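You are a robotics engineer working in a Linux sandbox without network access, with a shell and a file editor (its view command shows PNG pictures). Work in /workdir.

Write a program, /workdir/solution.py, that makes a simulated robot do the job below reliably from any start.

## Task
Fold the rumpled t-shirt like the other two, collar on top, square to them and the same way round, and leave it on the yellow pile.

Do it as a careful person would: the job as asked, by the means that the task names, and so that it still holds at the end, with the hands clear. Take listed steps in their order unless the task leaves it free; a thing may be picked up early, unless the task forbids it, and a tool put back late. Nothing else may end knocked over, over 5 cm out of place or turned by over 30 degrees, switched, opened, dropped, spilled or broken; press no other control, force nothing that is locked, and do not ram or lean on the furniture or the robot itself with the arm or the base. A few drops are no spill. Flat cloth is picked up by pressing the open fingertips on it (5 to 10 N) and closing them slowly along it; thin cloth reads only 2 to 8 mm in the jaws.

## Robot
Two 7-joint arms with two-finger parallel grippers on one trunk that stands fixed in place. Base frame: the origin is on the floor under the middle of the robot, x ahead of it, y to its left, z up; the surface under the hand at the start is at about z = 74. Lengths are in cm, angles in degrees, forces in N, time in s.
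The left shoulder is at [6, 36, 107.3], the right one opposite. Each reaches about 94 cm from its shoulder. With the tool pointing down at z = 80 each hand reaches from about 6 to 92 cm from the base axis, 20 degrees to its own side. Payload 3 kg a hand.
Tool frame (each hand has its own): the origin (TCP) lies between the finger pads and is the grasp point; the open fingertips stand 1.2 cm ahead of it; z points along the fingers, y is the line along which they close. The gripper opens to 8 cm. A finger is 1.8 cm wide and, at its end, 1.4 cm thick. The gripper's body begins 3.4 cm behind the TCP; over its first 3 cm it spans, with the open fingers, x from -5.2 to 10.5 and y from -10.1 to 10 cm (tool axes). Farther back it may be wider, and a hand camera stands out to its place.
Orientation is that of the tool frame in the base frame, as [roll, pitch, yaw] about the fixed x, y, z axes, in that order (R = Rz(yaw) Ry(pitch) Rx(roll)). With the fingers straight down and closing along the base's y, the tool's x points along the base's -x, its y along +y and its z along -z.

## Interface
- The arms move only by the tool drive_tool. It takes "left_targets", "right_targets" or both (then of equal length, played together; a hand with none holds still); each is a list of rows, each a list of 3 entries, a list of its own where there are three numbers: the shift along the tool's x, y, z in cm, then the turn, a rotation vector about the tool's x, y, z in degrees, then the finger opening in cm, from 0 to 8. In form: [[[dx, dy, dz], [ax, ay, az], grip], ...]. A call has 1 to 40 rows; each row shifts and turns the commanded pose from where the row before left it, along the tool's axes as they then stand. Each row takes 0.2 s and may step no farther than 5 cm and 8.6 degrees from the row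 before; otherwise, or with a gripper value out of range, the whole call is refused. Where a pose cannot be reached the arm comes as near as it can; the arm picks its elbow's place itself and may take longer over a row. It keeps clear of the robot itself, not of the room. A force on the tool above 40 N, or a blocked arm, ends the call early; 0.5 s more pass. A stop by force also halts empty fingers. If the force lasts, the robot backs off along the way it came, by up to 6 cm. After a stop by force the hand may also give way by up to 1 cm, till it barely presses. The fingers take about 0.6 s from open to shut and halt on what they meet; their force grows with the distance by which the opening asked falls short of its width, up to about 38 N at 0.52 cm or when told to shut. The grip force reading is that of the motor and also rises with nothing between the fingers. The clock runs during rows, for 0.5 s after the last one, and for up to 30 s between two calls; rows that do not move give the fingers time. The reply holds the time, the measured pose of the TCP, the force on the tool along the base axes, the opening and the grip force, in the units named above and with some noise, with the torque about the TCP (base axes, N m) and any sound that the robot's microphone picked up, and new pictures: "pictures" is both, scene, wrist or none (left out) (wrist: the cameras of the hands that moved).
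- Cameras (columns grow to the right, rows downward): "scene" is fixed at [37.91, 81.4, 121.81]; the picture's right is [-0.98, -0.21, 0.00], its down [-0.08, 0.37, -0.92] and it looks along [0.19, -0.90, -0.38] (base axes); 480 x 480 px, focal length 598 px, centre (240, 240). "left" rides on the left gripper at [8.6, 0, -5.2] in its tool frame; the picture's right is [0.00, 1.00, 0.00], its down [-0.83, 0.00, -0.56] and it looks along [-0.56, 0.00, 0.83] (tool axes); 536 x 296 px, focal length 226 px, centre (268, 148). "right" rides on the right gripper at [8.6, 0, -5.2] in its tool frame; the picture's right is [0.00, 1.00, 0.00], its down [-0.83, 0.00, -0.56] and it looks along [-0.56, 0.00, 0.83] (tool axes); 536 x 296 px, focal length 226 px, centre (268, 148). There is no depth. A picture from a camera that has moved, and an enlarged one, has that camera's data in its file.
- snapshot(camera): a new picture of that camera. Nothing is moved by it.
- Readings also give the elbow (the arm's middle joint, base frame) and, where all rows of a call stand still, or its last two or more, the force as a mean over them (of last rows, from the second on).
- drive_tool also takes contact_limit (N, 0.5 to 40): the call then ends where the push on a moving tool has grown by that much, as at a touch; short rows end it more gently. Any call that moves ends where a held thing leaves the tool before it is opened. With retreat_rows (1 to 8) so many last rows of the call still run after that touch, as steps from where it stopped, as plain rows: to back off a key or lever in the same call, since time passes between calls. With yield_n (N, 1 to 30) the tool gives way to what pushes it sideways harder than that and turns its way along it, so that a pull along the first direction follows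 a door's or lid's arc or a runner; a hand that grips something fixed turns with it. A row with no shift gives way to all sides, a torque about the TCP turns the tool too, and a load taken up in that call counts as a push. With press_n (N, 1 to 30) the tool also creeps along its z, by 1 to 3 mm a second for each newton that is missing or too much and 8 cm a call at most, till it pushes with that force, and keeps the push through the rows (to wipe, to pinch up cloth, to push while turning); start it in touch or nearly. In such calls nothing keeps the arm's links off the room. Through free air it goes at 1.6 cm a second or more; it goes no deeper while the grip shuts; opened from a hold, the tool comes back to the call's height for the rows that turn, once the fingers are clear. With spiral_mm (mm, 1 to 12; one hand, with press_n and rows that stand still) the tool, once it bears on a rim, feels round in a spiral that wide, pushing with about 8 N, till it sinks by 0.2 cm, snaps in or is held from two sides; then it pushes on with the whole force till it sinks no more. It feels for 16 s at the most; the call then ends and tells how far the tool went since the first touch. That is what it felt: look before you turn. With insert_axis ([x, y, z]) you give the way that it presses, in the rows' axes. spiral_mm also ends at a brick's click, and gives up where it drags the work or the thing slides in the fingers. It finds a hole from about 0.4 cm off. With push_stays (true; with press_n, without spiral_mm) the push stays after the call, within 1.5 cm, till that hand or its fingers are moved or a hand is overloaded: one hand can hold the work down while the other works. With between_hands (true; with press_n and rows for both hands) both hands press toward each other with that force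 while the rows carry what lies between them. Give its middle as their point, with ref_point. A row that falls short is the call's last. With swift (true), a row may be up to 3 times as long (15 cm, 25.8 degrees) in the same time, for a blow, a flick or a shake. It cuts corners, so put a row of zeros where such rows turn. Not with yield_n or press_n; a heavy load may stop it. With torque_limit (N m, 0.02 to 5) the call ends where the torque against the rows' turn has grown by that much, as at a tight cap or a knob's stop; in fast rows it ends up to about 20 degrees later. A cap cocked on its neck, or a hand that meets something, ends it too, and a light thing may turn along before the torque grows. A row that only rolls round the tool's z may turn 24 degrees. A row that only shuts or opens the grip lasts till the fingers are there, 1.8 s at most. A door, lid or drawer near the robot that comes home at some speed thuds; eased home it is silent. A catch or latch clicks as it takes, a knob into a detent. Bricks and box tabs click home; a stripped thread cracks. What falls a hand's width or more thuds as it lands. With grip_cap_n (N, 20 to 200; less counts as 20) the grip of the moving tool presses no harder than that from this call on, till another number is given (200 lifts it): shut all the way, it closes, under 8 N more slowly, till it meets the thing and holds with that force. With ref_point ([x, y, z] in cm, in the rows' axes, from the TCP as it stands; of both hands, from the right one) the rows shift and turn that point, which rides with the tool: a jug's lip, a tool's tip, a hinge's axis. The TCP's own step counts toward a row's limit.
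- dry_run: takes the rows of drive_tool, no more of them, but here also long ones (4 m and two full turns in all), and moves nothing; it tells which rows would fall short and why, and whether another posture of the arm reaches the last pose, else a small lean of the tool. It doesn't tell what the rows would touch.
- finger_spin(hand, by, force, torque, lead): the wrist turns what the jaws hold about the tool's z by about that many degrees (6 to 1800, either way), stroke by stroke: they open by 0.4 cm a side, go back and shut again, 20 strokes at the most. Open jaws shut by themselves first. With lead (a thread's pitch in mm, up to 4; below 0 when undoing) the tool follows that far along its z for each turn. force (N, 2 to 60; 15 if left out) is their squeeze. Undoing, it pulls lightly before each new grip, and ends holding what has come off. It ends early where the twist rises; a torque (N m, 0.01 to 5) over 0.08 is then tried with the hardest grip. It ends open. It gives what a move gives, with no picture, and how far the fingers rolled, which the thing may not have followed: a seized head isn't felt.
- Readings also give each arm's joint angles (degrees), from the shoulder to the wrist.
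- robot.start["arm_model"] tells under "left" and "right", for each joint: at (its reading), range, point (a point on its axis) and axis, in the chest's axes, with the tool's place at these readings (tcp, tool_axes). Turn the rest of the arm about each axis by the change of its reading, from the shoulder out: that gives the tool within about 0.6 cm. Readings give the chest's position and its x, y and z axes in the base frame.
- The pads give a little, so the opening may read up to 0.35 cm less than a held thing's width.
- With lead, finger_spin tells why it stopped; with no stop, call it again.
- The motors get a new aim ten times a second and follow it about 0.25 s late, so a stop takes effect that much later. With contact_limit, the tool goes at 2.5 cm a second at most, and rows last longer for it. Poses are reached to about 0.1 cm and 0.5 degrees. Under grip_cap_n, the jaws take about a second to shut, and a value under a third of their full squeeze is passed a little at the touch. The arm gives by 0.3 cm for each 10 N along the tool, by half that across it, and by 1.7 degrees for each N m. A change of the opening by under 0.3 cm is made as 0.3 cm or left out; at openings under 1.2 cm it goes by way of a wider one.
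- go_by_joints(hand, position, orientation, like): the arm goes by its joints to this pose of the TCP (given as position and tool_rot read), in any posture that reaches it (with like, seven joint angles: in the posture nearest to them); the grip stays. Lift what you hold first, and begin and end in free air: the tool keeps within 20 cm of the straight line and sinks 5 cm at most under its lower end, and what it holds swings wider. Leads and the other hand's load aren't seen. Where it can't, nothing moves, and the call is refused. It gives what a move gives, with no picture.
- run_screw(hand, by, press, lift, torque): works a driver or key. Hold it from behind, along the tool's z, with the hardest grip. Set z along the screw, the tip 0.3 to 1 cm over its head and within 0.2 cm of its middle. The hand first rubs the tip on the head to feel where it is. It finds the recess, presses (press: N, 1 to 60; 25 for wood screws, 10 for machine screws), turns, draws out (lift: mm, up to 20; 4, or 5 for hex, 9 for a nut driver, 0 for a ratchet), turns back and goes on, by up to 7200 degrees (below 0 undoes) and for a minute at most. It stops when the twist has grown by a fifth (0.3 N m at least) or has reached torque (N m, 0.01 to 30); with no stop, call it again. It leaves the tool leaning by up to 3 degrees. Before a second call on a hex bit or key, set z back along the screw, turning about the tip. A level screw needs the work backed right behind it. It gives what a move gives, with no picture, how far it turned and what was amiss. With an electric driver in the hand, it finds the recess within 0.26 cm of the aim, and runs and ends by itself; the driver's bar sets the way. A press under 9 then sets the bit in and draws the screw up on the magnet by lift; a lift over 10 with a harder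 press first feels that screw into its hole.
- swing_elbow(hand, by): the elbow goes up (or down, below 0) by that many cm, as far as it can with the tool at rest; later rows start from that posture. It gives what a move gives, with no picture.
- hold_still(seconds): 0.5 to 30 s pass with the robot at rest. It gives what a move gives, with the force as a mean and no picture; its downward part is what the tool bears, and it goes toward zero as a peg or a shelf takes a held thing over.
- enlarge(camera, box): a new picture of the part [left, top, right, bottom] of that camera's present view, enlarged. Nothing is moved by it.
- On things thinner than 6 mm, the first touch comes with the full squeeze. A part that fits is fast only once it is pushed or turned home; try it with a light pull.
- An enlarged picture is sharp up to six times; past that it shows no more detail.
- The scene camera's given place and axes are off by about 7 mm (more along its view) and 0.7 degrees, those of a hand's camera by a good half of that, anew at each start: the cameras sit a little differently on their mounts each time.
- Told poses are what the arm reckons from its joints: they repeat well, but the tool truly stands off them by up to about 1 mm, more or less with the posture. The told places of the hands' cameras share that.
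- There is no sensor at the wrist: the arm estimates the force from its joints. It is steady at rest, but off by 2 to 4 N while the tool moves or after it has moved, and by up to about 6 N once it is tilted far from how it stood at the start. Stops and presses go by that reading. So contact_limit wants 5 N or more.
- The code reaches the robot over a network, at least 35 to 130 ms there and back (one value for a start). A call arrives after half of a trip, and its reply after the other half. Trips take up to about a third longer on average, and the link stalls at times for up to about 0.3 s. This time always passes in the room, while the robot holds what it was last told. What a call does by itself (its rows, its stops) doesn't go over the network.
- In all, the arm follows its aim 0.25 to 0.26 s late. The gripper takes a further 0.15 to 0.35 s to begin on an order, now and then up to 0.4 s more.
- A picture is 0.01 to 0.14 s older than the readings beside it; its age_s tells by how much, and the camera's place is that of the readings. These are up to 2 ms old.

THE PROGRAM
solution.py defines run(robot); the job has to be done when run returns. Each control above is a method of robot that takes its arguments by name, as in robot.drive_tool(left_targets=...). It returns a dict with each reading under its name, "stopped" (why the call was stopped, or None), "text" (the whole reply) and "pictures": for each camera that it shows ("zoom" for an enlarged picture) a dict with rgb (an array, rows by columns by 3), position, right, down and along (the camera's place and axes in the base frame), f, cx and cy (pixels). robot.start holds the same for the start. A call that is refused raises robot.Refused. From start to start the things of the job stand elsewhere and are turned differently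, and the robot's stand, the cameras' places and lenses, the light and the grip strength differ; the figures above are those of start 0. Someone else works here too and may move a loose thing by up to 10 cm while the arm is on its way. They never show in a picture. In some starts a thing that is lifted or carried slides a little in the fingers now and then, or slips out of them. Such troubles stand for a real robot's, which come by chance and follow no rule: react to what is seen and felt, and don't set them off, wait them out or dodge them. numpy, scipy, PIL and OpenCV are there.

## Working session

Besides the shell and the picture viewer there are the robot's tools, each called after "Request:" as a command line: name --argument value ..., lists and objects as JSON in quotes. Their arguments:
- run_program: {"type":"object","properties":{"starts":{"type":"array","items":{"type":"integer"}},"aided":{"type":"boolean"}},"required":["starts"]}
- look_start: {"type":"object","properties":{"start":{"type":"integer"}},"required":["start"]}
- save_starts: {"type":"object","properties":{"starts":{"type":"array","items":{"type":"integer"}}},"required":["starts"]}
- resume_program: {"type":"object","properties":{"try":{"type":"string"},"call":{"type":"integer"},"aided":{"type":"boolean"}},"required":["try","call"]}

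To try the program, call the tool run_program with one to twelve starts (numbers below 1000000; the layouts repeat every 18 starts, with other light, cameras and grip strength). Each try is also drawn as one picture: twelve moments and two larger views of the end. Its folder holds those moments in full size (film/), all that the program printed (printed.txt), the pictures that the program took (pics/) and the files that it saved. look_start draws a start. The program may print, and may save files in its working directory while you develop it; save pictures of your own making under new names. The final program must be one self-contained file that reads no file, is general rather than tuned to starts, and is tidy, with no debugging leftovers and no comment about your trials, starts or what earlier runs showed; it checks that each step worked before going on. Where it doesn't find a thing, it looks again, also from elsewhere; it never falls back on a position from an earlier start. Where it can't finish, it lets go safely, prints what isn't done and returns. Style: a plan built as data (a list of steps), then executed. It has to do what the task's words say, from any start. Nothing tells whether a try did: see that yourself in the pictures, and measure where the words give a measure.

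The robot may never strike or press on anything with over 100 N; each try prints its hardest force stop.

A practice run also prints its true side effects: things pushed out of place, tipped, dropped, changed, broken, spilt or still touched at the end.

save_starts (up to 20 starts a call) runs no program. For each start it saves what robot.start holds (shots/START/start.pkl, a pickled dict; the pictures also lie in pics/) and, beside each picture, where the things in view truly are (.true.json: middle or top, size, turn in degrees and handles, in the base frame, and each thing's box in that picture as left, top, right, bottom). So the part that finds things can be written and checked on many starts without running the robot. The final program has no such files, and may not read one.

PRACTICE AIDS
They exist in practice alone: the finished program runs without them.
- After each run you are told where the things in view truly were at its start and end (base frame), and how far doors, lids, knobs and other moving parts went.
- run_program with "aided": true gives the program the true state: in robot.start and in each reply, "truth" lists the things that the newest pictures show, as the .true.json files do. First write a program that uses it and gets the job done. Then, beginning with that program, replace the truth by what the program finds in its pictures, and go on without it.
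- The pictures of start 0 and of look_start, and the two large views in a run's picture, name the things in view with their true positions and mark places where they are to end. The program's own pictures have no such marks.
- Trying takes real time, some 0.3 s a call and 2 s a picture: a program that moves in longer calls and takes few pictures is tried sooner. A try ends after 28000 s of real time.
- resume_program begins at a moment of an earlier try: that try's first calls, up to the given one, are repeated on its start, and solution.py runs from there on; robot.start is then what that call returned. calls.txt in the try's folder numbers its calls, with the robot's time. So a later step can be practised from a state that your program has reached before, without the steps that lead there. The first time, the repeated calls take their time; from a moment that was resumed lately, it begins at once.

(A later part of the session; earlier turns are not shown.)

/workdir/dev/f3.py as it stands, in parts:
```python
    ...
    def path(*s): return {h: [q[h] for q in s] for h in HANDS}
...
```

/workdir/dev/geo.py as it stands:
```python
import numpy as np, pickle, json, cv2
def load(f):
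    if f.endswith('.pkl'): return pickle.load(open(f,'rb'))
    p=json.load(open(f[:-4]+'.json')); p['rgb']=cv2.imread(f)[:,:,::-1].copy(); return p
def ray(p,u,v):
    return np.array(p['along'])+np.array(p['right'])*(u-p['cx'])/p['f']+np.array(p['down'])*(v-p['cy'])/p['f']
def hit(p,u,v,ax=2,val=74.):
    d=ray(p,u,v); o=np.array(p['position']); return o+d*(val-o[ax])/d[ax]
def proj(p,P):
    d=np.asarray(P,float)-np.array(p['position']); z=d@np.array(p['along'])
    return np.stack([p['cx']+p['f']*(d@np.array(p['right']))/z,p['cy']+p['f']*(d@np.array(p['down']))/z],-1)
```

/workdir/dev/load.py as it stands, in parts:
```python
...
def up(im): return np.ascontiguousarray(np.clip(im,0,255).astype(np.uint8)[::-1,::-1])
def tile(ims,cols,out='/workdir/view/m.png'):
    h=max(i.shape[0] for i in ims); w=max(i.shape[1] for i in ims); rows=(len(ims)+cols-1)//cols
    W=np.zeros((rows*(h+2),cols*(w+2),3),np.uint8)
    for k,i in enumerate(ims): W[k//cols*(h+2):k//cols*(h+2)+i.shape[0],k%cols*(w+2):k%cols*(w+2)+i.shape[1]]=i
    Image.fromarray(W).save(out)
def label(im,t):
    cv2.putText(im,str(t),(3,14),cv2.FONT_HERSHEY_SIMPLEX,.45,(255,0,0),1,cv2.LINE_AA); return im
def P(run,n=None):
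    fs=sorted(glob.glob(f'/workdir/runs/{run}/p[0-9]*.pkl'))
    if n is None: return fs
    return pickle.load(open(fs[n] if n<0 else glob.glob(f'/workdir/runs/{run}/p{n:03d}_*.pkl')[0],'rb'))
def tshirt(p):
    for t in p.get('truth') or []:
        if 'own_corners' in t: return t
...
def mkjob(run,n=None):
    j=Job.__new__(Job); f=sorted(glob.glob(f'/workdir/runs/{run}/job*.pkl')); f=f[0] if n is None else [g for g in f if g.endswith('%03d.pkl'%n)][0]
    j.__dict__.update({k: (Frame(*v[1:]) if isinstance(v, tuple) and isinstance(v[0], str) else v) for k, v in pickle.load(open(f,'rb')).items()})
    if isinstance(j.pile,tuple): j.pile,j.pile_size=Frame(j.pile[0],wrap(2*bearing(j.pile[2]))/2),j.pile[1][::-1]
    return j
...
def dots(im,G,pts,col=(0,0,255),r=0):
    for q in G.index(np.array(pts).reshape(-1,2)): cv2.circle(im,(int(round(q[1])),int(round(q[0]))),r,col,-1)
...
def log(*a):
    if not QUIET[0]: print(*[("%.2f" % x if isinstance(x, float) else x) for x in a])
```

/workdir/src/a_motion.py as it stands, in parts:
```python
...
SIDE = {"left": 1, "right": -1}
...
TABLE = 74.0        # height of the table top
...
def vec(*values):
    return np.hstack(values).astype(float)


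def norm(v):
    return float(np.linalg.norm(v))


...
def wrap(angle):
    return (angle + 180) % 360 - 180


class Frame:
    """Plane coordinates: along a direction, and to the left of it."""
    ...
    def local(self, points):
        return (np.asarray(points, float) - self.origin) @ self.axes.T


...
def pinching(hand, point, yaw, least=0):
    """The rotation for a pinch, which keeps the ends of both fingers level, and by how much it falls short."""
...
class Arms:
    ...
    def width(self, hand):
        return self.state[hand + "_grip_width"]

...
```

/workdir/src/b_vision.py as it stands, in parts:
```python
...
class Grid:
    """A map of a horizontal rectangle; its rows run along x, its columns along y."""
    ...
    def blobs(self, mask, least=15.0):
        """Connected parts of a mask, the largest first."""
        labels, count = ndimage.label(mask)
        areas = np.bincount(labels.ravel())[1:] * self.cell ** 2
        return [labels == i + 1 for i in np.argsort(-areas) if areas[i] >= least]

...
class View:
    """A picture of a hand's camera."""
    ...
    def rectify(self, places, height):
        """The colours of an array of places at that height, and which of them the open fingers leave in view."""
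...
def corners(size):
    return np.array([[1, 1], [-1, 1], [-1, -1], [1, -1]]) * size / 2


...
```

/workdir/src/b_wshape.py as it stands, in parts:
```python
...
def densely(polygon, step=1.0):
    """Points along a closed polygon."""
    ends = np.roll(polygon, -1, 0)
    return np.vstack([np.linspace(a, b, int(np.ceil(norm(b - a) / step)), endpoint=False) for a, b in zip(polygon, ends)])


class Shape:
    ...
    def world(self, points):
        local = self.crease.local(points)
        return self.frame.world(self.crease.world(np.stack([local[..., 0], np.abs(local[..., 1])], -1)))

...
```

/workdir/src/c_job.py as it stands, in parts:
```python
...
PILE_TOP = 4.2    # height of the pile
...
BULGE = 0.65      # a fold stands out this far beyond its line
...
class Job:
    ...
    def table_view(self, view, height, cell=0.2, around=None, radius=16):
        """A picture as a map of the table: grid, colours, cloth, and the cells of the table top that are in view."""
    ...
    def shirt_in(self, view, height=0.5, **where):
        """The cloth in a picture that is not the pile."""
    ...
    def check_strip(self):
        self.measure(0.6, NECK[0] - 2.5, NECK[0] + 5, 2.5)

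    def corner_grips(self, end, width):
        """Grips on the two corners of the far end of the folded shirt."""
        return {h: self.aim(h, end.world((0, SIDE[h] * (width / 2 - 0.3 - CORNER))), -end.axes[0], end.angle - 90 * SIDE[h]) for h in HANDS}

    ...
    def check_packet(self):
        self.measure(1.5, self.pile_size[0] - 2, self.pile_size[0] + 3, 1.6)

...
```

View /workdir/view/m.png

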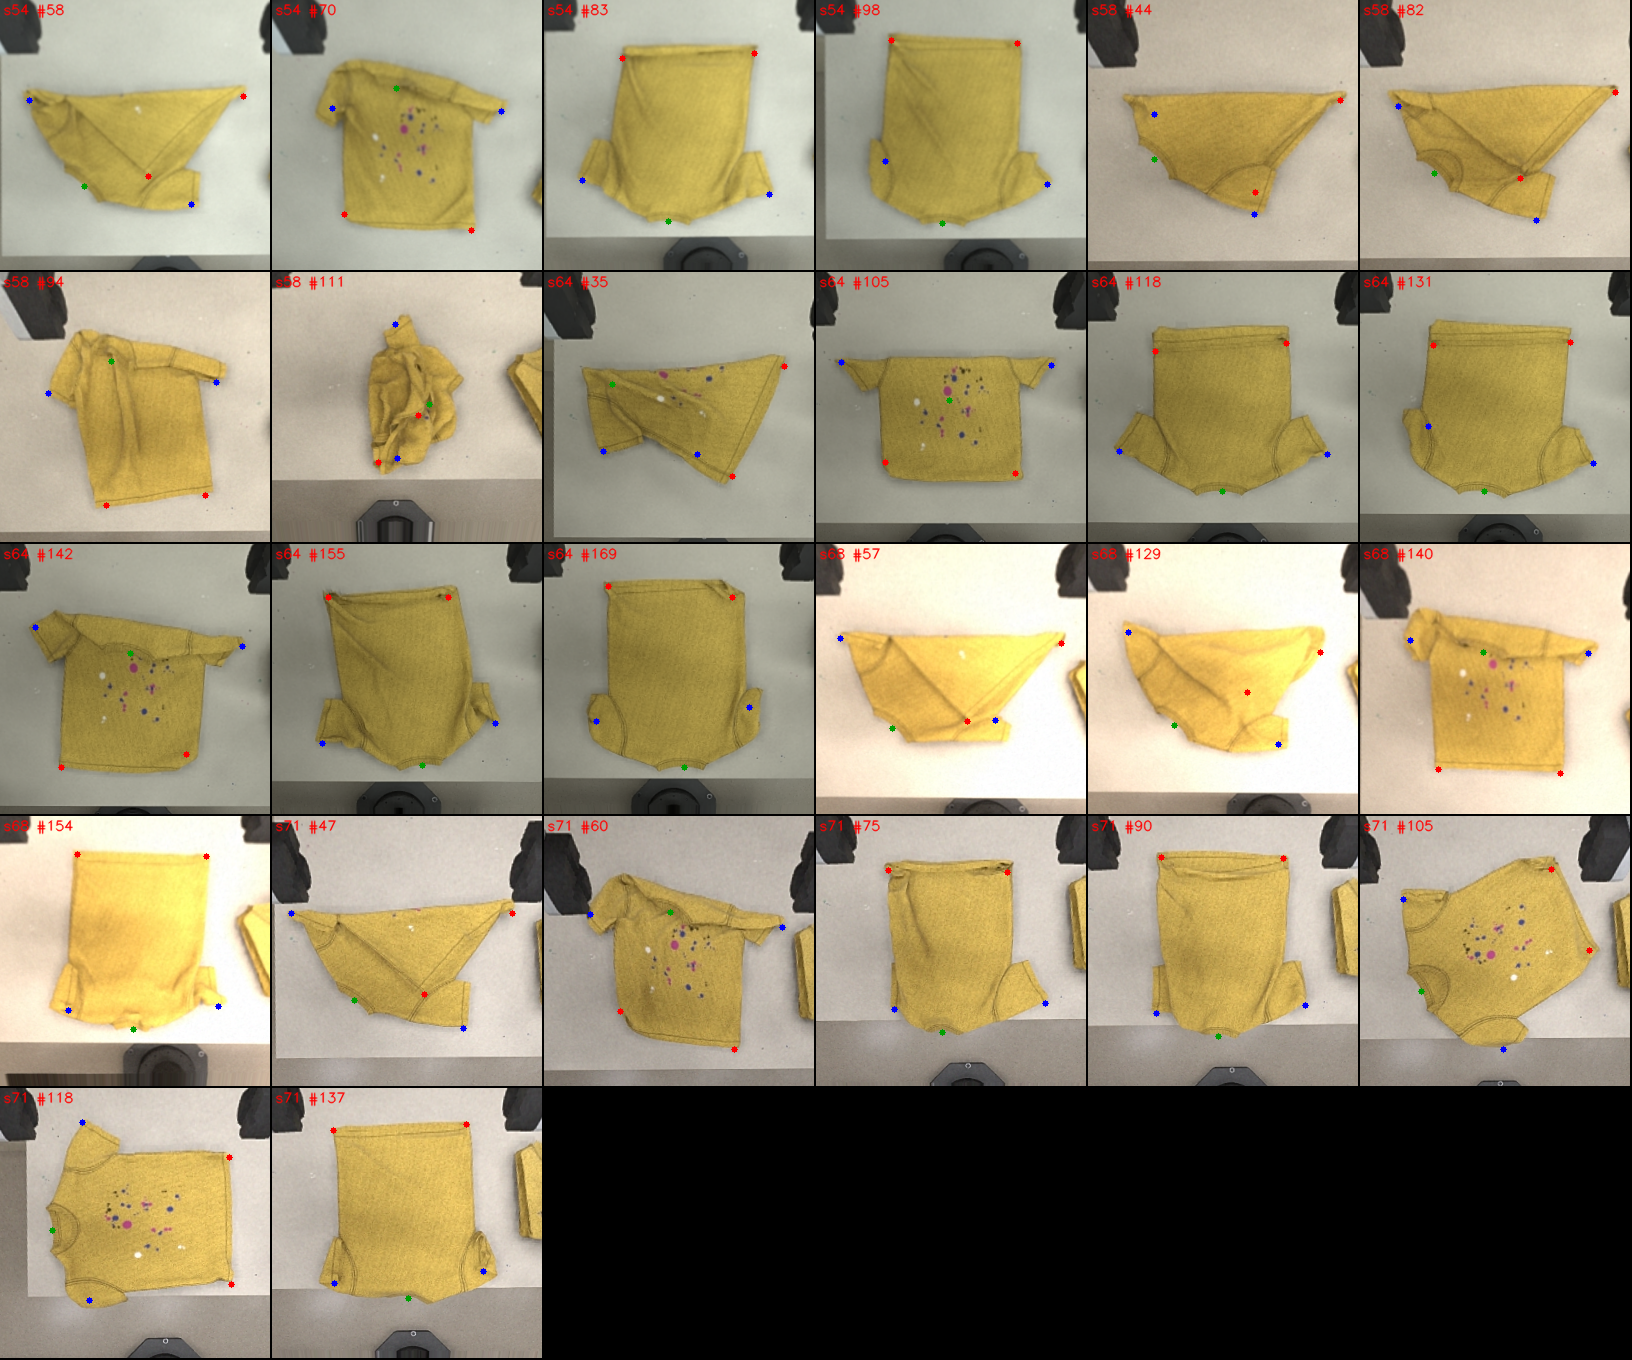

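```bash
cd /workdir && grep -h 'ready?' runs/03[245]_*/log.txt | sed 's/array//g' | awk '{print}' | cut -c1-170 | sed -E 's/([0-9]\.[0-9])[0-9]+/\1/g'; python3 - <<'E'
exec(open('/workdir/dev/load.py').read()); QUIET[0]=1
for d in sorted(glob.glob('/workdir/runs/03[45]_*')):
    r=os.path.basename(d); L=open(d+'/log.txt').read()
    m=re.search(r'STEP check the width.*?SHOW #(\d+)',L,re.S)
    if not m: continue
    n=int(m[1]); j=mkjob(r,n); p=P(r,n); j.overview=lambda t,h: j.shirt_in(View(p),t)
    try: j.check_strip()
    except Undone as e: print(r,e); continue
    g=j.corner_grips(j.folded,j.width)
    print(r,'near %.1f'%j.near,'bench',j.bench.origin,'flat',j.shirt.origin,'strip',j.folded.origin,'%.0f'%j.folded.angle,np.array([pinching(h,pt+w,y)[1] for h,(pt,w,y) in g.items()]),[round(wrap(y+90*SIDE[h]-j.folded.angle)) for h,(pt,w,y) in g.items()])
E
```

```text
ready? [-1.1  0. ] 0.7 neck [([40.9, -1.8])]
ready? [-0.5 -0.3] -0.7 neck [([41.2, -2.5])]
ready? [1.  1.8] 3.0 neck [([42.7, -0.2])]
ready? [-0.3 -0.4] -0.0 neck [([40.2, -0.7])]
ready? [0.4 0.7] 2.6 neck [([43.5, -2.1])]
ready? [1.4 0.9] 6.4 neck [([42.9, -0.3])]
ready? [ 0.3 -2.4] 0.7 neck [([42.2,  0.4])]
ready? [-1.1 -1.5] -2.4 neck [([40. ,  0.9])]
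ready? [ 1.2 -0.6] -5.5 neck [([42.1, -1.3])]
ready? [-1.1  1.1] 0.9 neck [([42.1, -0.4])]
ready? [ 2.3 -1.7] -4.3 neck [([43.5, -0.5])]
ready? [1.1 2. ] 5.3 neck [([43., -3.])]
ready? [-22.4  19.1] 89.3 neck [([41.5, -0.9])]
ready? [ 0.2 -2.4] -1.7 neck [([42.4, -0.2])]
ready? [0.8 0.6] 0.3 neck [([42.2,  0.8])]
ready? [ 0.1 -0.8] 1.0 neck [([43. , -2.8])]
ready? [-1.1  1.8] 3.8 neck [([40.8, -2. ])]
ready? [-1.  -0.5] -2.5 neck [([40.9, -1.2])]
ready? [ 0.1 -0.1] -0.1 tips [ 2.5 -6.9] neck [([42.1,  0.3])] short [-8.5, -0.2]
ready? [0.3 0.4] 2.1 tips [ 5.2 -5. ] neck [([41.8,  0.5])] short [-0.1, -8.4]
ready? [-0.1 -3.1] -4.9 tips [ 1.6 -6.8] neck [([41.8, -0.7])] short [-6.9, -7.2]
ready? [1.3 0.4] -3.2 tips [ 2.9 -6. ] neck [([43.7,  0.3])] short [-4.2, -0.2]
ready? [-0.2 -0.2] 3.0 tips [4.8 4.3] neck [([40.1, -0.5])] short [-5.4, -0.3]
ready? [ 1.4 -0.9] -3.2 tips [ 4.2 -5.5] neck [([42.8,  0.2])] short [-3.4, -4.9]
ready? [0.2 2.8] -1.6 tips [ 2.5 -8.1] neck [([40.6,  1.4])] short [-0.0, 0.2]
ready? [-0.7  2.1] 2.1 tips [3.2 2.8] neck [([39.6, -0.6])] short [-0.1, -0.2]
ready? [ 0.  -0.4] -1.8 tips [ 4.2 -5.3] neck [([42.6, -0.4])] short [-0.1, -0.2]
ready? [1.3 1. ] 4.1 tips [2.  1.4] neck [([42.4, -2.2])] short [-15.1, -0.2]
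ready? [-0.8 -0.6] -2.3 tips [ 3.1 -3. ] neck [([41.1,  0.2])] short [-16.0, -3.4]
ready? [0.7 0.8] 1.6 tips [  3.  -10.1] neck [([40.8, -1.1])] short [-0.1, -0.2]
ready? [1.9 1.1] -4.1 tips [ 4.7 -4.9] neck [([42.5, -0.1])] short [-7.3, -0.3]
ready? [-0.9  0.1] -0.8 tips [ 2.8 -7.2] neck [([41.7,  0. ])] short [-9.5, -0.4]
ready? [-0.1 -1. ] -3.7 tips [ 4.7 -4.6] neck [([43. ,  0.2])] short [-0.5, -1.8]
ready? [-0.7 -0.6] -2.0 tips [ 4.  -4.7] neck [([40.9, -1.1])] short [-14.0, -2.3]
ready? [-0.1  1.1] -0.9 tips [ 4.4 -6. ] neck [([41.5, -0.2])] short [-6.7, -0.2]
ready? [0.3 0.3] -1.7 tips [ 3.5 -6.5] neck [([42.5, -0.2])] short [-0.2, -0.0]
ready? [ 1. -0.] 1.7 tips [ 5.6 -4.6] neck [([42.5,  0.7])] short [-4.7, -4.0]
ready? [ 0.  -0.6] 1.1 tips [  4.1 -12.3] neck [([40.2, -0.6])] short [-0.1, -0.0]
ready? [-0.2  0.8] 3.1 tips [4.3 3.4] neck [([39.7, -0.8])] short [-0.0, -0.4]
034_start36 near 30.0 bench [75.  12.4] flat [75.1 12.4] strip [75.1 13.7] 7 [-9.7 -0.2] [0, 0]
034_start39 near 35.2 bench [ 75.2 -14.9] flat [ 75.5 -14.5] strip [ 75.6 -13.3] 9 [-0.3 -7.3] [0, 0]
034_start41 near 25.6 bench [72.6  4. ] flat [72.5  0.9] strip [73.3  1.7] -1 [-6.9 -5.8] [0, 0]
034_start46 near 30.4 bench [74.4 -0.1] flat [75.8 -1. ] strip [76.5 -0.7] -3 [-3.  -4.2] [0, 0]
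034_start47 near 45.6 bench [83.6  4.2] flat [82.9  6.3] strip [83.   5.4] 0 [-0.1 -0.1] [0, -20]
034_start49 near 40.4 bench [82.4  3.3] flat [82.4  2.9] strip [83.2  2.9] 0 [-0.  -0.2] [0, -20]
034_start51 near 45.2 bench [83.2  3.4] flat [83.9  4.1] strip [84.2  4.1] 0 [-0.2 -0.2] [10, -30]
035_start54 near 30.4 bench [74.4 13. ] flat [76.3 14.1] strip [77.3 14. ] -4 [-6.4 -0.3] [0, 0]
035_start55 near 30.0 bench [75.  12.5] flat [74.1 12.6] strip [77.3 12.8] -2 [-6.3 -0.3] [0, 0]
035_start56 near 35.2 bench [79.2  0.2] flat [79.1 -0.8] strip [80.1 -0.8] -5 [-0.2 -1. ] [0, 0]
035_start60 near 30.4 bench [70.4 15.3] flat [69.7 14.8] strip [70.9 14.8] -1 [-13.   -1.4] [0, 0]
035_start61 near 35.2 bench [77.2 11.7] flat [77.1 12.8] strip [79.4 12.7] -1 [-4.5  0. ] [0, -10]
035_start63 near 40.0 bench [82.   5.7] flat [82.3  6. ] strip [84.1  6.9] -1 [-0.3  0.7] [10, -30]
035_start64 near 30.4 bench [74.4  0.4] flat [75.4  0.4] strip [76.2  2. ] 4 [-4.8 -2.4] [0, 0]
035_start69 near 45.6 bench [83.6  4.1] flat [83.6  3.5] strip [85.   3.7] 0 [-0.1  0.4] [10, -30]
035_start71 near 45.2 bench [83.2  3.9] flat [83.   4.7] strip [83.7  5.2] 3 [-0.1  0.3] [0, -30]
```

```bash
cd /workdir && cat dev/ends.py | head -40; python3 - <<'E'
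exec(open('/workdir/dev/load.py').read()); QUIET[0]=1
for d in sorted(glob.glob('/workdir/runs/03[245]_*')):
    r=os.path.basename(d); L=open(d+'/log.txt').read()
    m=re.search(r'STEP check the size.*?SHOW #(\d+)',L,re.S); e=re.findall(r'SHOW #(\d+) end(.*)',L)
    if not m or not e: continue
    n=int(m[1]); j=mkjob(r,n); p=P(r,n); j.overview=lambda t,h: j.shirt_in(View(p),t)
    try: j.check_packet()
    except Undone as x: pass
    hang=re.findall(r'PEEK #(\d+) hang(.*)',L)[-1]
    pl=re.findall(r'^pile \[(.*?)\] (\S+)',L,re.M)[-1]; pile=Frame([float(x) for x in pl[0].split()],float(pl[1]))
    t=tshirt(p); th=tshirt(P(r,int(hang[0]))); te=tshirt(P(r,int(e[-1][0])))
    print(r,'dir %.0f'%pile.angle,'packet neck',j.folded.local(t['neck'][:2]),'hang',hang[1],'neck',pile.local(th['neck'][:2]),'end neck',pile.local(te['neck'][:2]),re.sub(r'array|left, near, right, near','',e[-1][1]))
E
```

```text
# ends.py RUN : strip, half-folded packet and end state of each start, with true measures
exec(open('/workdir/dev/load.py').read()); ims=[]
for d in sorted(glob.glob(f'/workdir/runs/{sys.argv[1]}_*'),key=lambda d:int(d.split('start')[1])):
    r=os.path.basename(d); L=open(d+'/log.txt').read().split('\n'); row={}; step=''; tops=[]
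    if sys.argv[2:] and r.split('start')[1] not in sys.argv[2:]: continue
    for l in L:
        if l.startswith('STEP'): step=l[5:16]
        m=re.match(r'SHOW #(\d+)',l)
        if m: row[step]=int(m[1])
    if 'check the s' not in row: continue
    for k,z in (('lay it flat',74.4),('check the w',74.8),('check the s',75.5),('check how i',79.5)):
        if k not in row: ims.append(np.zeros((10,10,3),np.uint8)); continue
        p=P(r,row[k]); t=tshirt(p); c=np.array(t['corners'])[:,:2].mean(0)
        if z<75: c=vec(t['neck'][0]+12,t['neck'][1])
        if z>79: pl=[q for q in p['truth'] if q['name']=='yellow pile' and 'centre' in q][0]; c=vec(pl['centre'][:2])
        ims.append(label(topdown(p,centre=c,r=16 if z>74.5 else 24,cell=.1 if z>74.5 else .15,z=z,marks=z>79),'s%s #%d top %.1f'%(r.split('start')[1],row[k],t['top_z'])))
    if 'check how i' not in row: continue
    F=Frame(pl['centre'][:2],pl['yaw']+90)
    q=F.local(np.array(t['corners'])[:,:2]); q=q[np.lexsort((q[:,1]>0,q[:,0]>0))]
    print(r[4:],'corners',q.round(1).tolist(),'neck',F.local(t['neck'][:2]),'hem',F.local(np.array(t['own_corners'])[:2,:2]).round(1).tolist(),'top',t['top_z'])
tile(ims,4 if len(ims)<=20 else 8)
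032_start1 dir 29 packet neck [-22.1  -0.3] hang  10.43 0.00 neck [11.6  0.4] end neck [9.4 0.2]   [1.  0.2 0.9 0.7] [([5.5, 1.7]), ([5.5, 1.8])] [4.4 0.2]
032_start11 dir 21 packet neck [-19.5   0.3] hang  10.57 0.00 neck [13.4  1.6] end neck [10.9  0.9]   [1.3 1.6 0.5 1.9] [([5.2, 0.8]), ([ 5.5, -0.4])] [4.6 0. ]
032_start2 dir 33 packet neck [-20.3   0.7] hang  10.33 0.00 neck [12.3  0.3] end neck [10.3  0.2]   [ 1.1  0.4 -0.6  0.9] [([4.3, 1.4]), ([4. , 0.9])] [4.4 0. ]
034_start36 dir -31 packet neck [-21.5  -0.4] hang  10.60 0.00 neck [13.  1.] end neck [11.1 -0.8]   [0.5 1.1 2.  0.5] [([ 5.6, -1.5]), ([ 5.6, -1.8])] [4.6 0.2]
034_start41 dir 5 packet neck [-20.9   1.5] hang  10.49 0.00 neck [12.4  0.8] end neck [11.1  0.5]   [1.  0.6 0.  0.6] [([4.9, 0.9]), ([4.6, 0.8])] [4.4 0.2]
034_start46 dir 3 packet neck [-23.2  -0.9] hang  9.72 1.50 neck [10.5  0.3] end neck [10.8 -0.5]   [ 3.1  1.3 -0.2  1.4] [([ 5.9, -0.4]), None] [4.6 0.2]
034_start47 dir 23 packet neck [-19.3   0.7] hang  10.49 0.00 neck [11.7  1.3] end neck [11.  1.]   [1.3 0.9 0.1 1.4] [([5.5, 0.9]), ([5.2, 0.2])] [4.4 0. ]
034_start49 dir 4 packet neck [-21.7   1.3] hang  10.59 0.00 neck [12.2  0.8] end neck [11.3  0.8]   [ 0.8  1.1 -0.4  1.1] [([4.7, 1.4]), ([4.6, 1.1])] [4.4 0.2]
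034_start51 dir -8 packet neck [-20.7  -0. ] hang  8.65 2.50 neck [10.1  2.4] end neck [9.8 1.5]   [1.8 1.3 0.5 1.2] [None, ([ 3.8, -0.6])] [4.6 0.2]
035_start54 dir -31 packet neck [-22.2  -0.7] hang  10.46 0.00 neck [13.  -0.2] end neck [11.3 -0.2]   [0.3 1.8 0.6 1.4] [([ 5. , -0.3]), ([ 5.5, -1.5])] [4.4 0. ]
035_start55 dir 29 packet neck [-22.2  -1.8] hang  10.38 0.00 neck [12.2 -1.9] end neck [12.2 -2.3]   [0.7 1.1 0.2 1.5] [([ 5.8, -1.6]), ([ 5.3, -2.4])] [4.4 0. ]
035_start56 dir 33 packet neck [-21.9  -2.5] hang  10.55 0.00 neck [12.8 -2.2] end neck [12.2 -2.6]   [1.4 1.2 1.1 1.4] [([ 4.9, -1.9]), ([ 4.9, -2.4])] [4.6 0. ]
035_start60 dir -16 packet neck [-20.4   1.3] hang  10.43 0.00 neck [11.6 -0.6] end neck [ 9.7 -0.7]   [0.5 1.1 0.4 1. ] [([ 4.6, -0.1]), ([ 4.9, -0.4])] [4.4 0. ]
035_start61 dir 25 packet neck [-22.3  -0.4] hang  10.61 0.00 neck [12.7 -1.8] end neck [11.  -1.6]   [0.5 1.3 1.  1.3] [([ 4.7, -1.3]), ([ 4.6, -1.6])] [4.4 0. ]
035_start69 dir -8 packet neck [-21.1  -0.5] hang  8.70 2.50 neck [9.4 1.3] end neck [9.4 0.5]   [1.5 1.8 0.2 1.8] [([6.4, 0.5]), ([6.4, 0.8])] [4.6 0.2]
```

```bash
cd /workdir && cat > dev/strips.py <<'E'
# strips.py RUN starts : flat, first side, strip, packet in the frame of the flat shirt
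exec(open('/workdir/dev/load.py').read()); ims=[]
for s in sys.argv[2].split(','):
    r=f'{sys.argv[1]}_start{s}'; row={}; step=''
    for l in open(f'/workdir/runs/{r}/log.txt'):
        if l.startswith('STEP'): step=l[5:16]
        m=re.match(r'SHOW #(\d+)',l)
        if m: row[step]=int(m[1])
    if 'check the w' not in row: continue
    j=mkjob(r,row['check the w']); F=Frame(j.shirt.origin,j.shirt.angle-180)
    for k,z in (('lay it flat',74.4),('check that ',74.6),('check the w',74.8)):
        p=P(r,row[k]); G=Grid((-47,-27 if k[0]=='l' else -20),(4,27 if k[0]=='l' else 20),.15); im=np.clip(View(p).rectify(F.world(G.xy),z)[0],0,255).astype(np.uint8)
        for v in (-9.3,0,9.3): dots(im,G,np.c_[np.arange(-47,4,1.),np.full(51,v)],(0,0,255))
        dots(im,G,F.local(tshirt(p)['neck'][:2]),(0,160,0),3)
        ims.append(label(up(im),'s%s #%d'%(s,row[k])))
ims=[np.hstack(ims[i:i+3]) for i in range(0,len(ims),3)]
tile(ims,2)
E
python3 dev/strips.py 035 54,55,56,60,61,64,69,71
```

```text
(no output)
```

View /workdir/view/m.png

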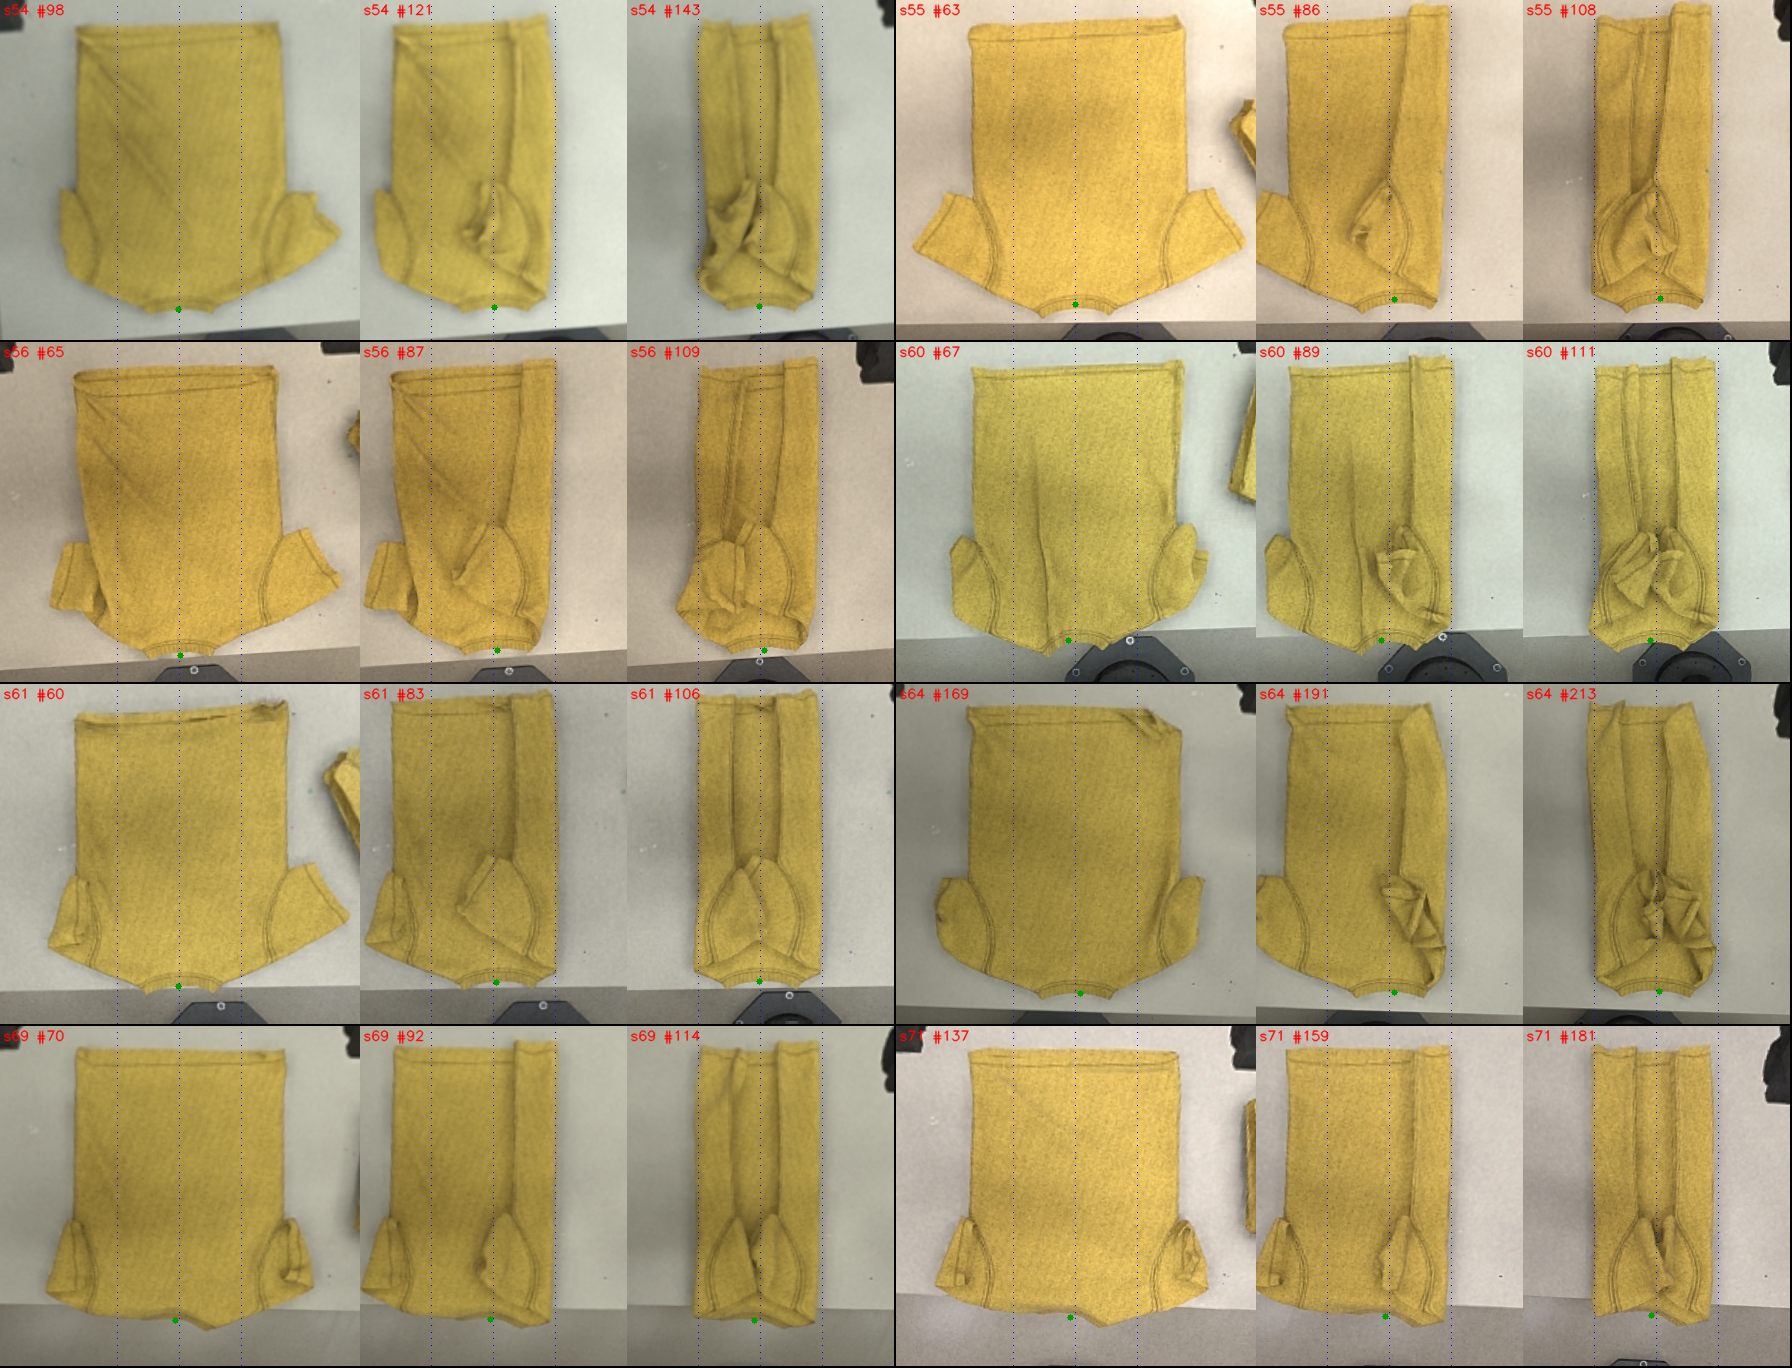

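```bash
cd /workdir && python3 - <<'E'
exec(open('/workdir/dev/load.py').read()); QUIET[0]=1
for d in sorted(glob.glob('/workdir/runs/035_*')):
    r=os.path.basename(d); row={}; step=''
    L=open(d+'/log.txt').read()
    for l in L.split('\n'):
        if l.startswith('STEP'): step=l[5:16]
        m=re.match(r'SHOW #(\d+)',l)
        if m: row[step]=int(m[1])
    if 'check the w' not in row: continue
    j=mkjob(r,row['check the w'])
    cf=[j.shirt.local([float(x) for x in c.split()]) for c in re.findall(r'fold side \S+ \[.*?\] \[(.*?)\]',L)[-2:]]
    s=j.shirt_in(View(P(r,row['check that '])),.6); u,v=(j.shirt.local(s.points)*(1,j.first)).T
    A=[3,10,17,24,30,34,37]
    e1=np.array([v[np.abs(u-a)<1].max()-j.half_width for a in A])
    s=j.shirt_in(View(P(r,row['check the w'])),.6); q=j.line.local(s.points); u=j.shirt.local(s.points)[:,0]
    e2=np.array([-q[np.abs(u-a)<1,0].min()-BULGE for a in A])
    print(r,'cuff',cf[0],e1,'| cuff',cf[1],e2)
E
```

```text
035_start54 cuff [30.9 24. ] [-0.6 -0.1  0.1 -0.2 -0.4 -0.5 -0.7] | cuff [ 25.3 -17.7] [ 0.3 -0.1 -0.4 -1.  -1.3 -0.6  0.3]
035_start55 cuff [32.4 25.3] [-0.3 -0.2 -0.5 -1.  -1.2 -1.3 -1.5] | cuff [ 32.1 -24.1] [ 0.5  0.4 -0.  -0.2 -0.3 -0.1 -0.3]
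035_start56 cuff [32.  24.2] [-0.1 -0.2 -0.5 -0.8 -1.  -1.  -1.4] | cuff [ 34.5 -19.3] [ 0.3  0.5  0.3 -0.   0.4  2.2  2.4]
035_start60 cuff [28.6 19.8] [0.5 0.4 0.2 0.1 0.1 0.2 0.3] | cuff [ 27.1 -18.5] [ 0.5  0.4  0.  -0.5 -0.5  0.2  0.9]
035_start61 cuff [30.8 25.3] [0.1 0.2 0.3 0.2 0.3 0.2 0. ] | cuff [ 34.1 -19.2] [-0.1  0.1 -0.   0.1  0.2  0.6  0.7]
035_start63 cuff [32.2 24.7] [-0.7 -0.9 -0.9 -1.  -1.1 -1.1 -1.2] | cuff [ 31.5 -23.6] [ 0.2 -0.1 -0.4 -0.7 -0.4 -0.5 -0.5]
035_start64 cuff [25.3 19. ] [-1.9 -0.5 -0.3 -0.7 -0.9 -1.  -0.7] | cuff [ 28.7 -20.9] [ 0.5  0.5  0.  -0.4 -0.3 -0.4 -0.4]
035_start69 cuff [34.3 20. ] [ 0.1 -0.   0.  -0.3 -0.4 -0.5 -0.6] | cuff [ 34.7 -19.8] [0.3 0.5 0.3 0.1 0.1 0.1 0.3]
035_start71 cuff [34.9 19.8] [-0.1  0.1 -0.  -0.2 -0.6 -0.6 -0.7] | cuff [ 33.8 -20.8] [ 0.7  0.7  0.4  0.1 -0.1 -0.2  0.1]
```

```bash
cd /workdir && python3 dev/ends.py 034; python3 dev/ends.py 035; cat dev/scenes.py; python3 - <<'E'
exec(open('/workdir/dev/load.py').read())
p=P('035_start55',-1); print(p['truth'])
E
```

```text
start36 corners [[-10.9, -10.2], [-10.6, 8.7], [9.8, -10.0], [10.6, 6.6]] neck [11.2 -1.1] hem [[3.9, 5.9], [5.4, -5.6]] top 82.5
start41 corners [[-10.2, -8.4], [-10.9, 9.1], [8.0, -8.2], [11.9, 6.5]] neck [10.7  1.2] hem [[4.0, 6.6], [5.7, -2.3]] top 82.0
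start46 corners [[-10.5, -8.5], [-11.0, 9.2], [9.8, -8.3], [10.0, 9.5]] neck [10.6 -0.2] hem [[3.3, 11.8], [2.8, -4.7]] top 82.2
start47 corners [[-10.8, -8.8], [-10.8, 8.8], [8.9, -9.4], [10.1, 9.5]] neck [11.   1.5] hem [[4.7, 4.0], [5.4, -5.4]] top 82.5
start49 corners [[-10.6, -8.5], [-11.9, 8.7], [9.1, -8.3], [10.4, 9.1]] neck [11.   1.4] hem [[4.3, 5.6], [5.6, -4.0]] top 81.8
start51 corners [[-11.1, -9.5], [-12.4, 7.3], [9.5, -4.5], [8.5, 10.6]] neck [9.4 0.9] hem [[2.9, 9.3], [1.0, -5.2]] top 83.1
start54 corners [[-10.8, -9.4], [-12.0, 8.7], [10.2, -7.8], [8.2, 8.2]] neck [10.7 -0.1] hem [[3.3, 6.0], [4.7, -2.4]] top 82.4
start55 corners [[-10.6, -8.4], [-10.8, 8.3], [11.0, -8.8], [11.3, 7.9]] neck [12.  -1.9] hem [[4.6, 3.9], [4.7, -4.9]] top 82.4
start56 corners [[-10.5, -9.8], [-11.3, 9.1], [11.9, -8.1], [9.0, 8.8]] neck [11.6 -2.7] hem [[3.9, 2.6], [4.3, -7.0]] top 81.7
start60 corners [[-11.3, -8.0], [-11.1, 9.5], [8.7, -6.7], [8.4, 10.2]] neck [9.5 0.1] hem [[4.9, 7.1], [5.3, -3.2]] top 82.7
start61 corners [[-11.1, -9.0], [-11.6, 8.9], [8.9, -10.4], [9.3, 8.2]] neck [10.6 -1.7] hem [[3.4, 5.4], [4.8, -6.9]] top 82.3
start69 corners [[-10.3, -9.0], [-11.3, 9.4], [10.6, -4.8], [9.9, 9.8]] neck [9.4 0.7] hem [[3.2, 8.4], [3.2, -4.5]] top 82.6
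# scenes.py RUN : last scene picture of each start, cut round the shirt
exec(open('/workdir/dev/load.py').read()); ims=[]
for d in sorted(glob.glob(f'/workdir/runs/{sys.argv[1]}_*'),key=lambda d:int(d.split('start')[1])):
    r=os.path.basename(d)
    for l in open(d+'/log.txt'):
        m=re.match(r'PEEK #(\d+) (%s)'%(sys.argv[2] if sys.argv[2:] else 'end'),l)
        if m:
            p=P(r,int(m[1])); t=tshirt(p)
            if not t: continue
            v=View(p); c=v.project(vec(t['centre'])); s=v.focal/norm(vec(t['centre'])-v.origin)*20
            M=np.float32([[200/s,0,200-c[0]*200/s],[0,200/s,150-c[1]*200/s]])
            ims.append(label(cv2.warpAffine(p['rgb'],M,(400,300),flags=cv2.INTER_CUBIC),'%s#%s %s top %.1f'%(r[4:],m[1],m[2],t['top_z'])))
tile(ims,4)
[{'name': 'yellow pile', 'top': [55.3, -21.4, 78.0], 'size': [25.0, 29.0], 'yaw': -63.0}, {'name': 'yellow t-shirt', 'centre': [53.6, -22.6, 79.4], 'corners': [[41.3, -20.0, 79.5], [49.2, -34.7, 80.5], [69.1, -24.5, 78.0], [61.1, -9.7, 78.5]], 'top_z': 82.4, 'own_corners': [[57.1, -16.5, 78.7], [61.7, -24.0, 78.6], [57.5, -16.8, 79.3], [59.6, -22.3, 78.4]], 'lies_open': 0.31, 'neck': [66.5, -18.0, 77.5]}, {'name': 'yellow pile', 'centre': [55.0, -22.1, 77.1], 'size': [18.9, 22.9, 2.1], 'yaw': -61.0, 'tilt': 0, 'foot_top_z': [76.1, 78.2]}, {'name': 'folded yellow t-shirt', 'centre': [55.7, -21.6, 75.0], 'size': [18.9, 22.9, 2.1], 'yaw': -64.0, 'tilt': 0, 'foot_top_z': [73.8, 76.2]}]
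```

```bash
cd /workdir && cat > dev/insp.py <<'E'
# insp.py RUNS : the two inspection pictures of every stacking, with the side profiles
exec(open('/workdir/dev/load.py').read()); QUIET[0]=1; ims=[]
for run in sys.argv[1:]:
  for d in sorted(glob.glob(f'/workdir/runs/{run}_*'),key=lambda d:int(d.split('start')[1])):
    r=os.path.basename(d); L=open(d+'/log.txt').read()
    for m in re.finditer(r'STEP check how it lies.*?PILE #(\d+).*?PILE #(\d+)',L,re.S):
        pl=re.findall(r'^pile \[(.*?)\] (\S+) \[(.*?)\]',L[:m.start()],re.M)[-1]; pile=Frame([float(x) for x in pl[0].split()],float(pl[1])); size=vec([float(x) for x in pl[2].split()])
        j=mkjob(r); txt=''; halves=[]
        for side,n in zip((1,-1),m.groups()):
            p=P(r,int(n)); view=View(p); grid,_,cloth,_=j.table_view(view,PILE_TOP+2,.15,pile.origin,28)
            pts=min([grid.xy[b] for b in grid.blobs(cloth,150)],key=lambda q:norm(q.mean(0)-pile.origin))
            u,v=(pile.local(pts)*(1,side)).T
            fl=np.array([v[np.abs(u-a)<.5].max(initial=0) for a in np.arange(-10,10.1)])-size[1]/2
            en=np.array([-u[np.abs(v-a)<.5].min(initial=0) for a in np.arange(0,8.1)])-size[0]/2
            txt+=' | side max %.1f med %.1f end max %.1f med %.1f'%(fl.max(),np.median(fl),en.max(),np.median(en))
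            G=Grid((-15,-14),(16,14),.1); im=np.clip(view.rectify(pile.world(G.xy),TABLE+PILE_TOP+2)[0],0,255).astype(np.uint8)
            dots(im,G,densely(corners(size),.7),(0,0,255)); halves.append(im)
        t=tshirt(p)
        print(r,txt,'neck',pile.local(t['neck'][:2]) if t else '')
        ims.append(label(up(np.hstack([halves[1],halves[0]])),r[1:]+' top %.1f'%(t['top_z']-78.2 if t else 0)))
tile(ims,3)
E
python3 dev/insp.py 034 035
```

```text
034_start36  | side max 0.4 med -0.2 end max 1.1 med 0.7 | side max 2.0 med 1.6 end max 0.6 med 0.4 neck [11.1 -0.8]
034_start41  | side max 1.0 med 0.5 end max 0.6 med 0.5 | side max 0.0 med -0.4 end max 0.6 med -0.0 neck [11.1  0.5]
034_start46  | side max 3.1 med 1.5 end max 1.3 med 1.1 | side max -0.2 med -0.5 end max 1.4 med 0.9 neck [10.8 -0.5]
034_start47  | side max 1.3 med 0.8 end max 0.8 med 0.3 | side max 0.1 med -0.0 end max 1.3 med 1.2 neck [11.  1.]
034_start49  | side max 0.8 med 0.5 end max 1.1 med 1.0 | side max -0.4 med -0.7 end max 1.1 med 0.6 neck [11.3  0.8]
034_start51  | side max 1.9 med 1.4 end max 1.3 med 1.2 | side max 0.4 med -0.1 end max 1.2 med 1.1 neck [9.8 1.5]
035_start54  | side max 0.3 med -0.5 end max 1.9 med 1.6 | side max 0.7 med 0.4 end max 1.4 med 0.6 neck [11.3 -0.2]
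035_start55  | side max 0.7 med 0.7 end max 1.0 med 0.7 | side max 0.2 med -0.1 end max 1.4 med 1.1 neck [12.2 -2.3]
035_start56  | side max 1.4 med 0.8 end max 1.1 med 0.9 | side max 1.1 med 0.7 end max 1.4 med 0.9 neck [12.2 -2.6]
035_start60  | side max 0.4 med 0.1 end max 1.2 med 1.0 | side max 0.5 med 0.0 end max 1.1 med 0.6 neck [ 9.7 -0.7]
035_start61  | side max 0.5 med 0.4 end max 1.3 med 0.8 | side max 1.0 med 0.6 end max 1.3 med 1.1 neck [11.  -1.6]
035_start69  | side max 1.5 med 0.7 end max 1.8 med 1.6 | side max 0.1 med -0.2 end max 1.8 med 1.3 neck [9.4 0.5]
```

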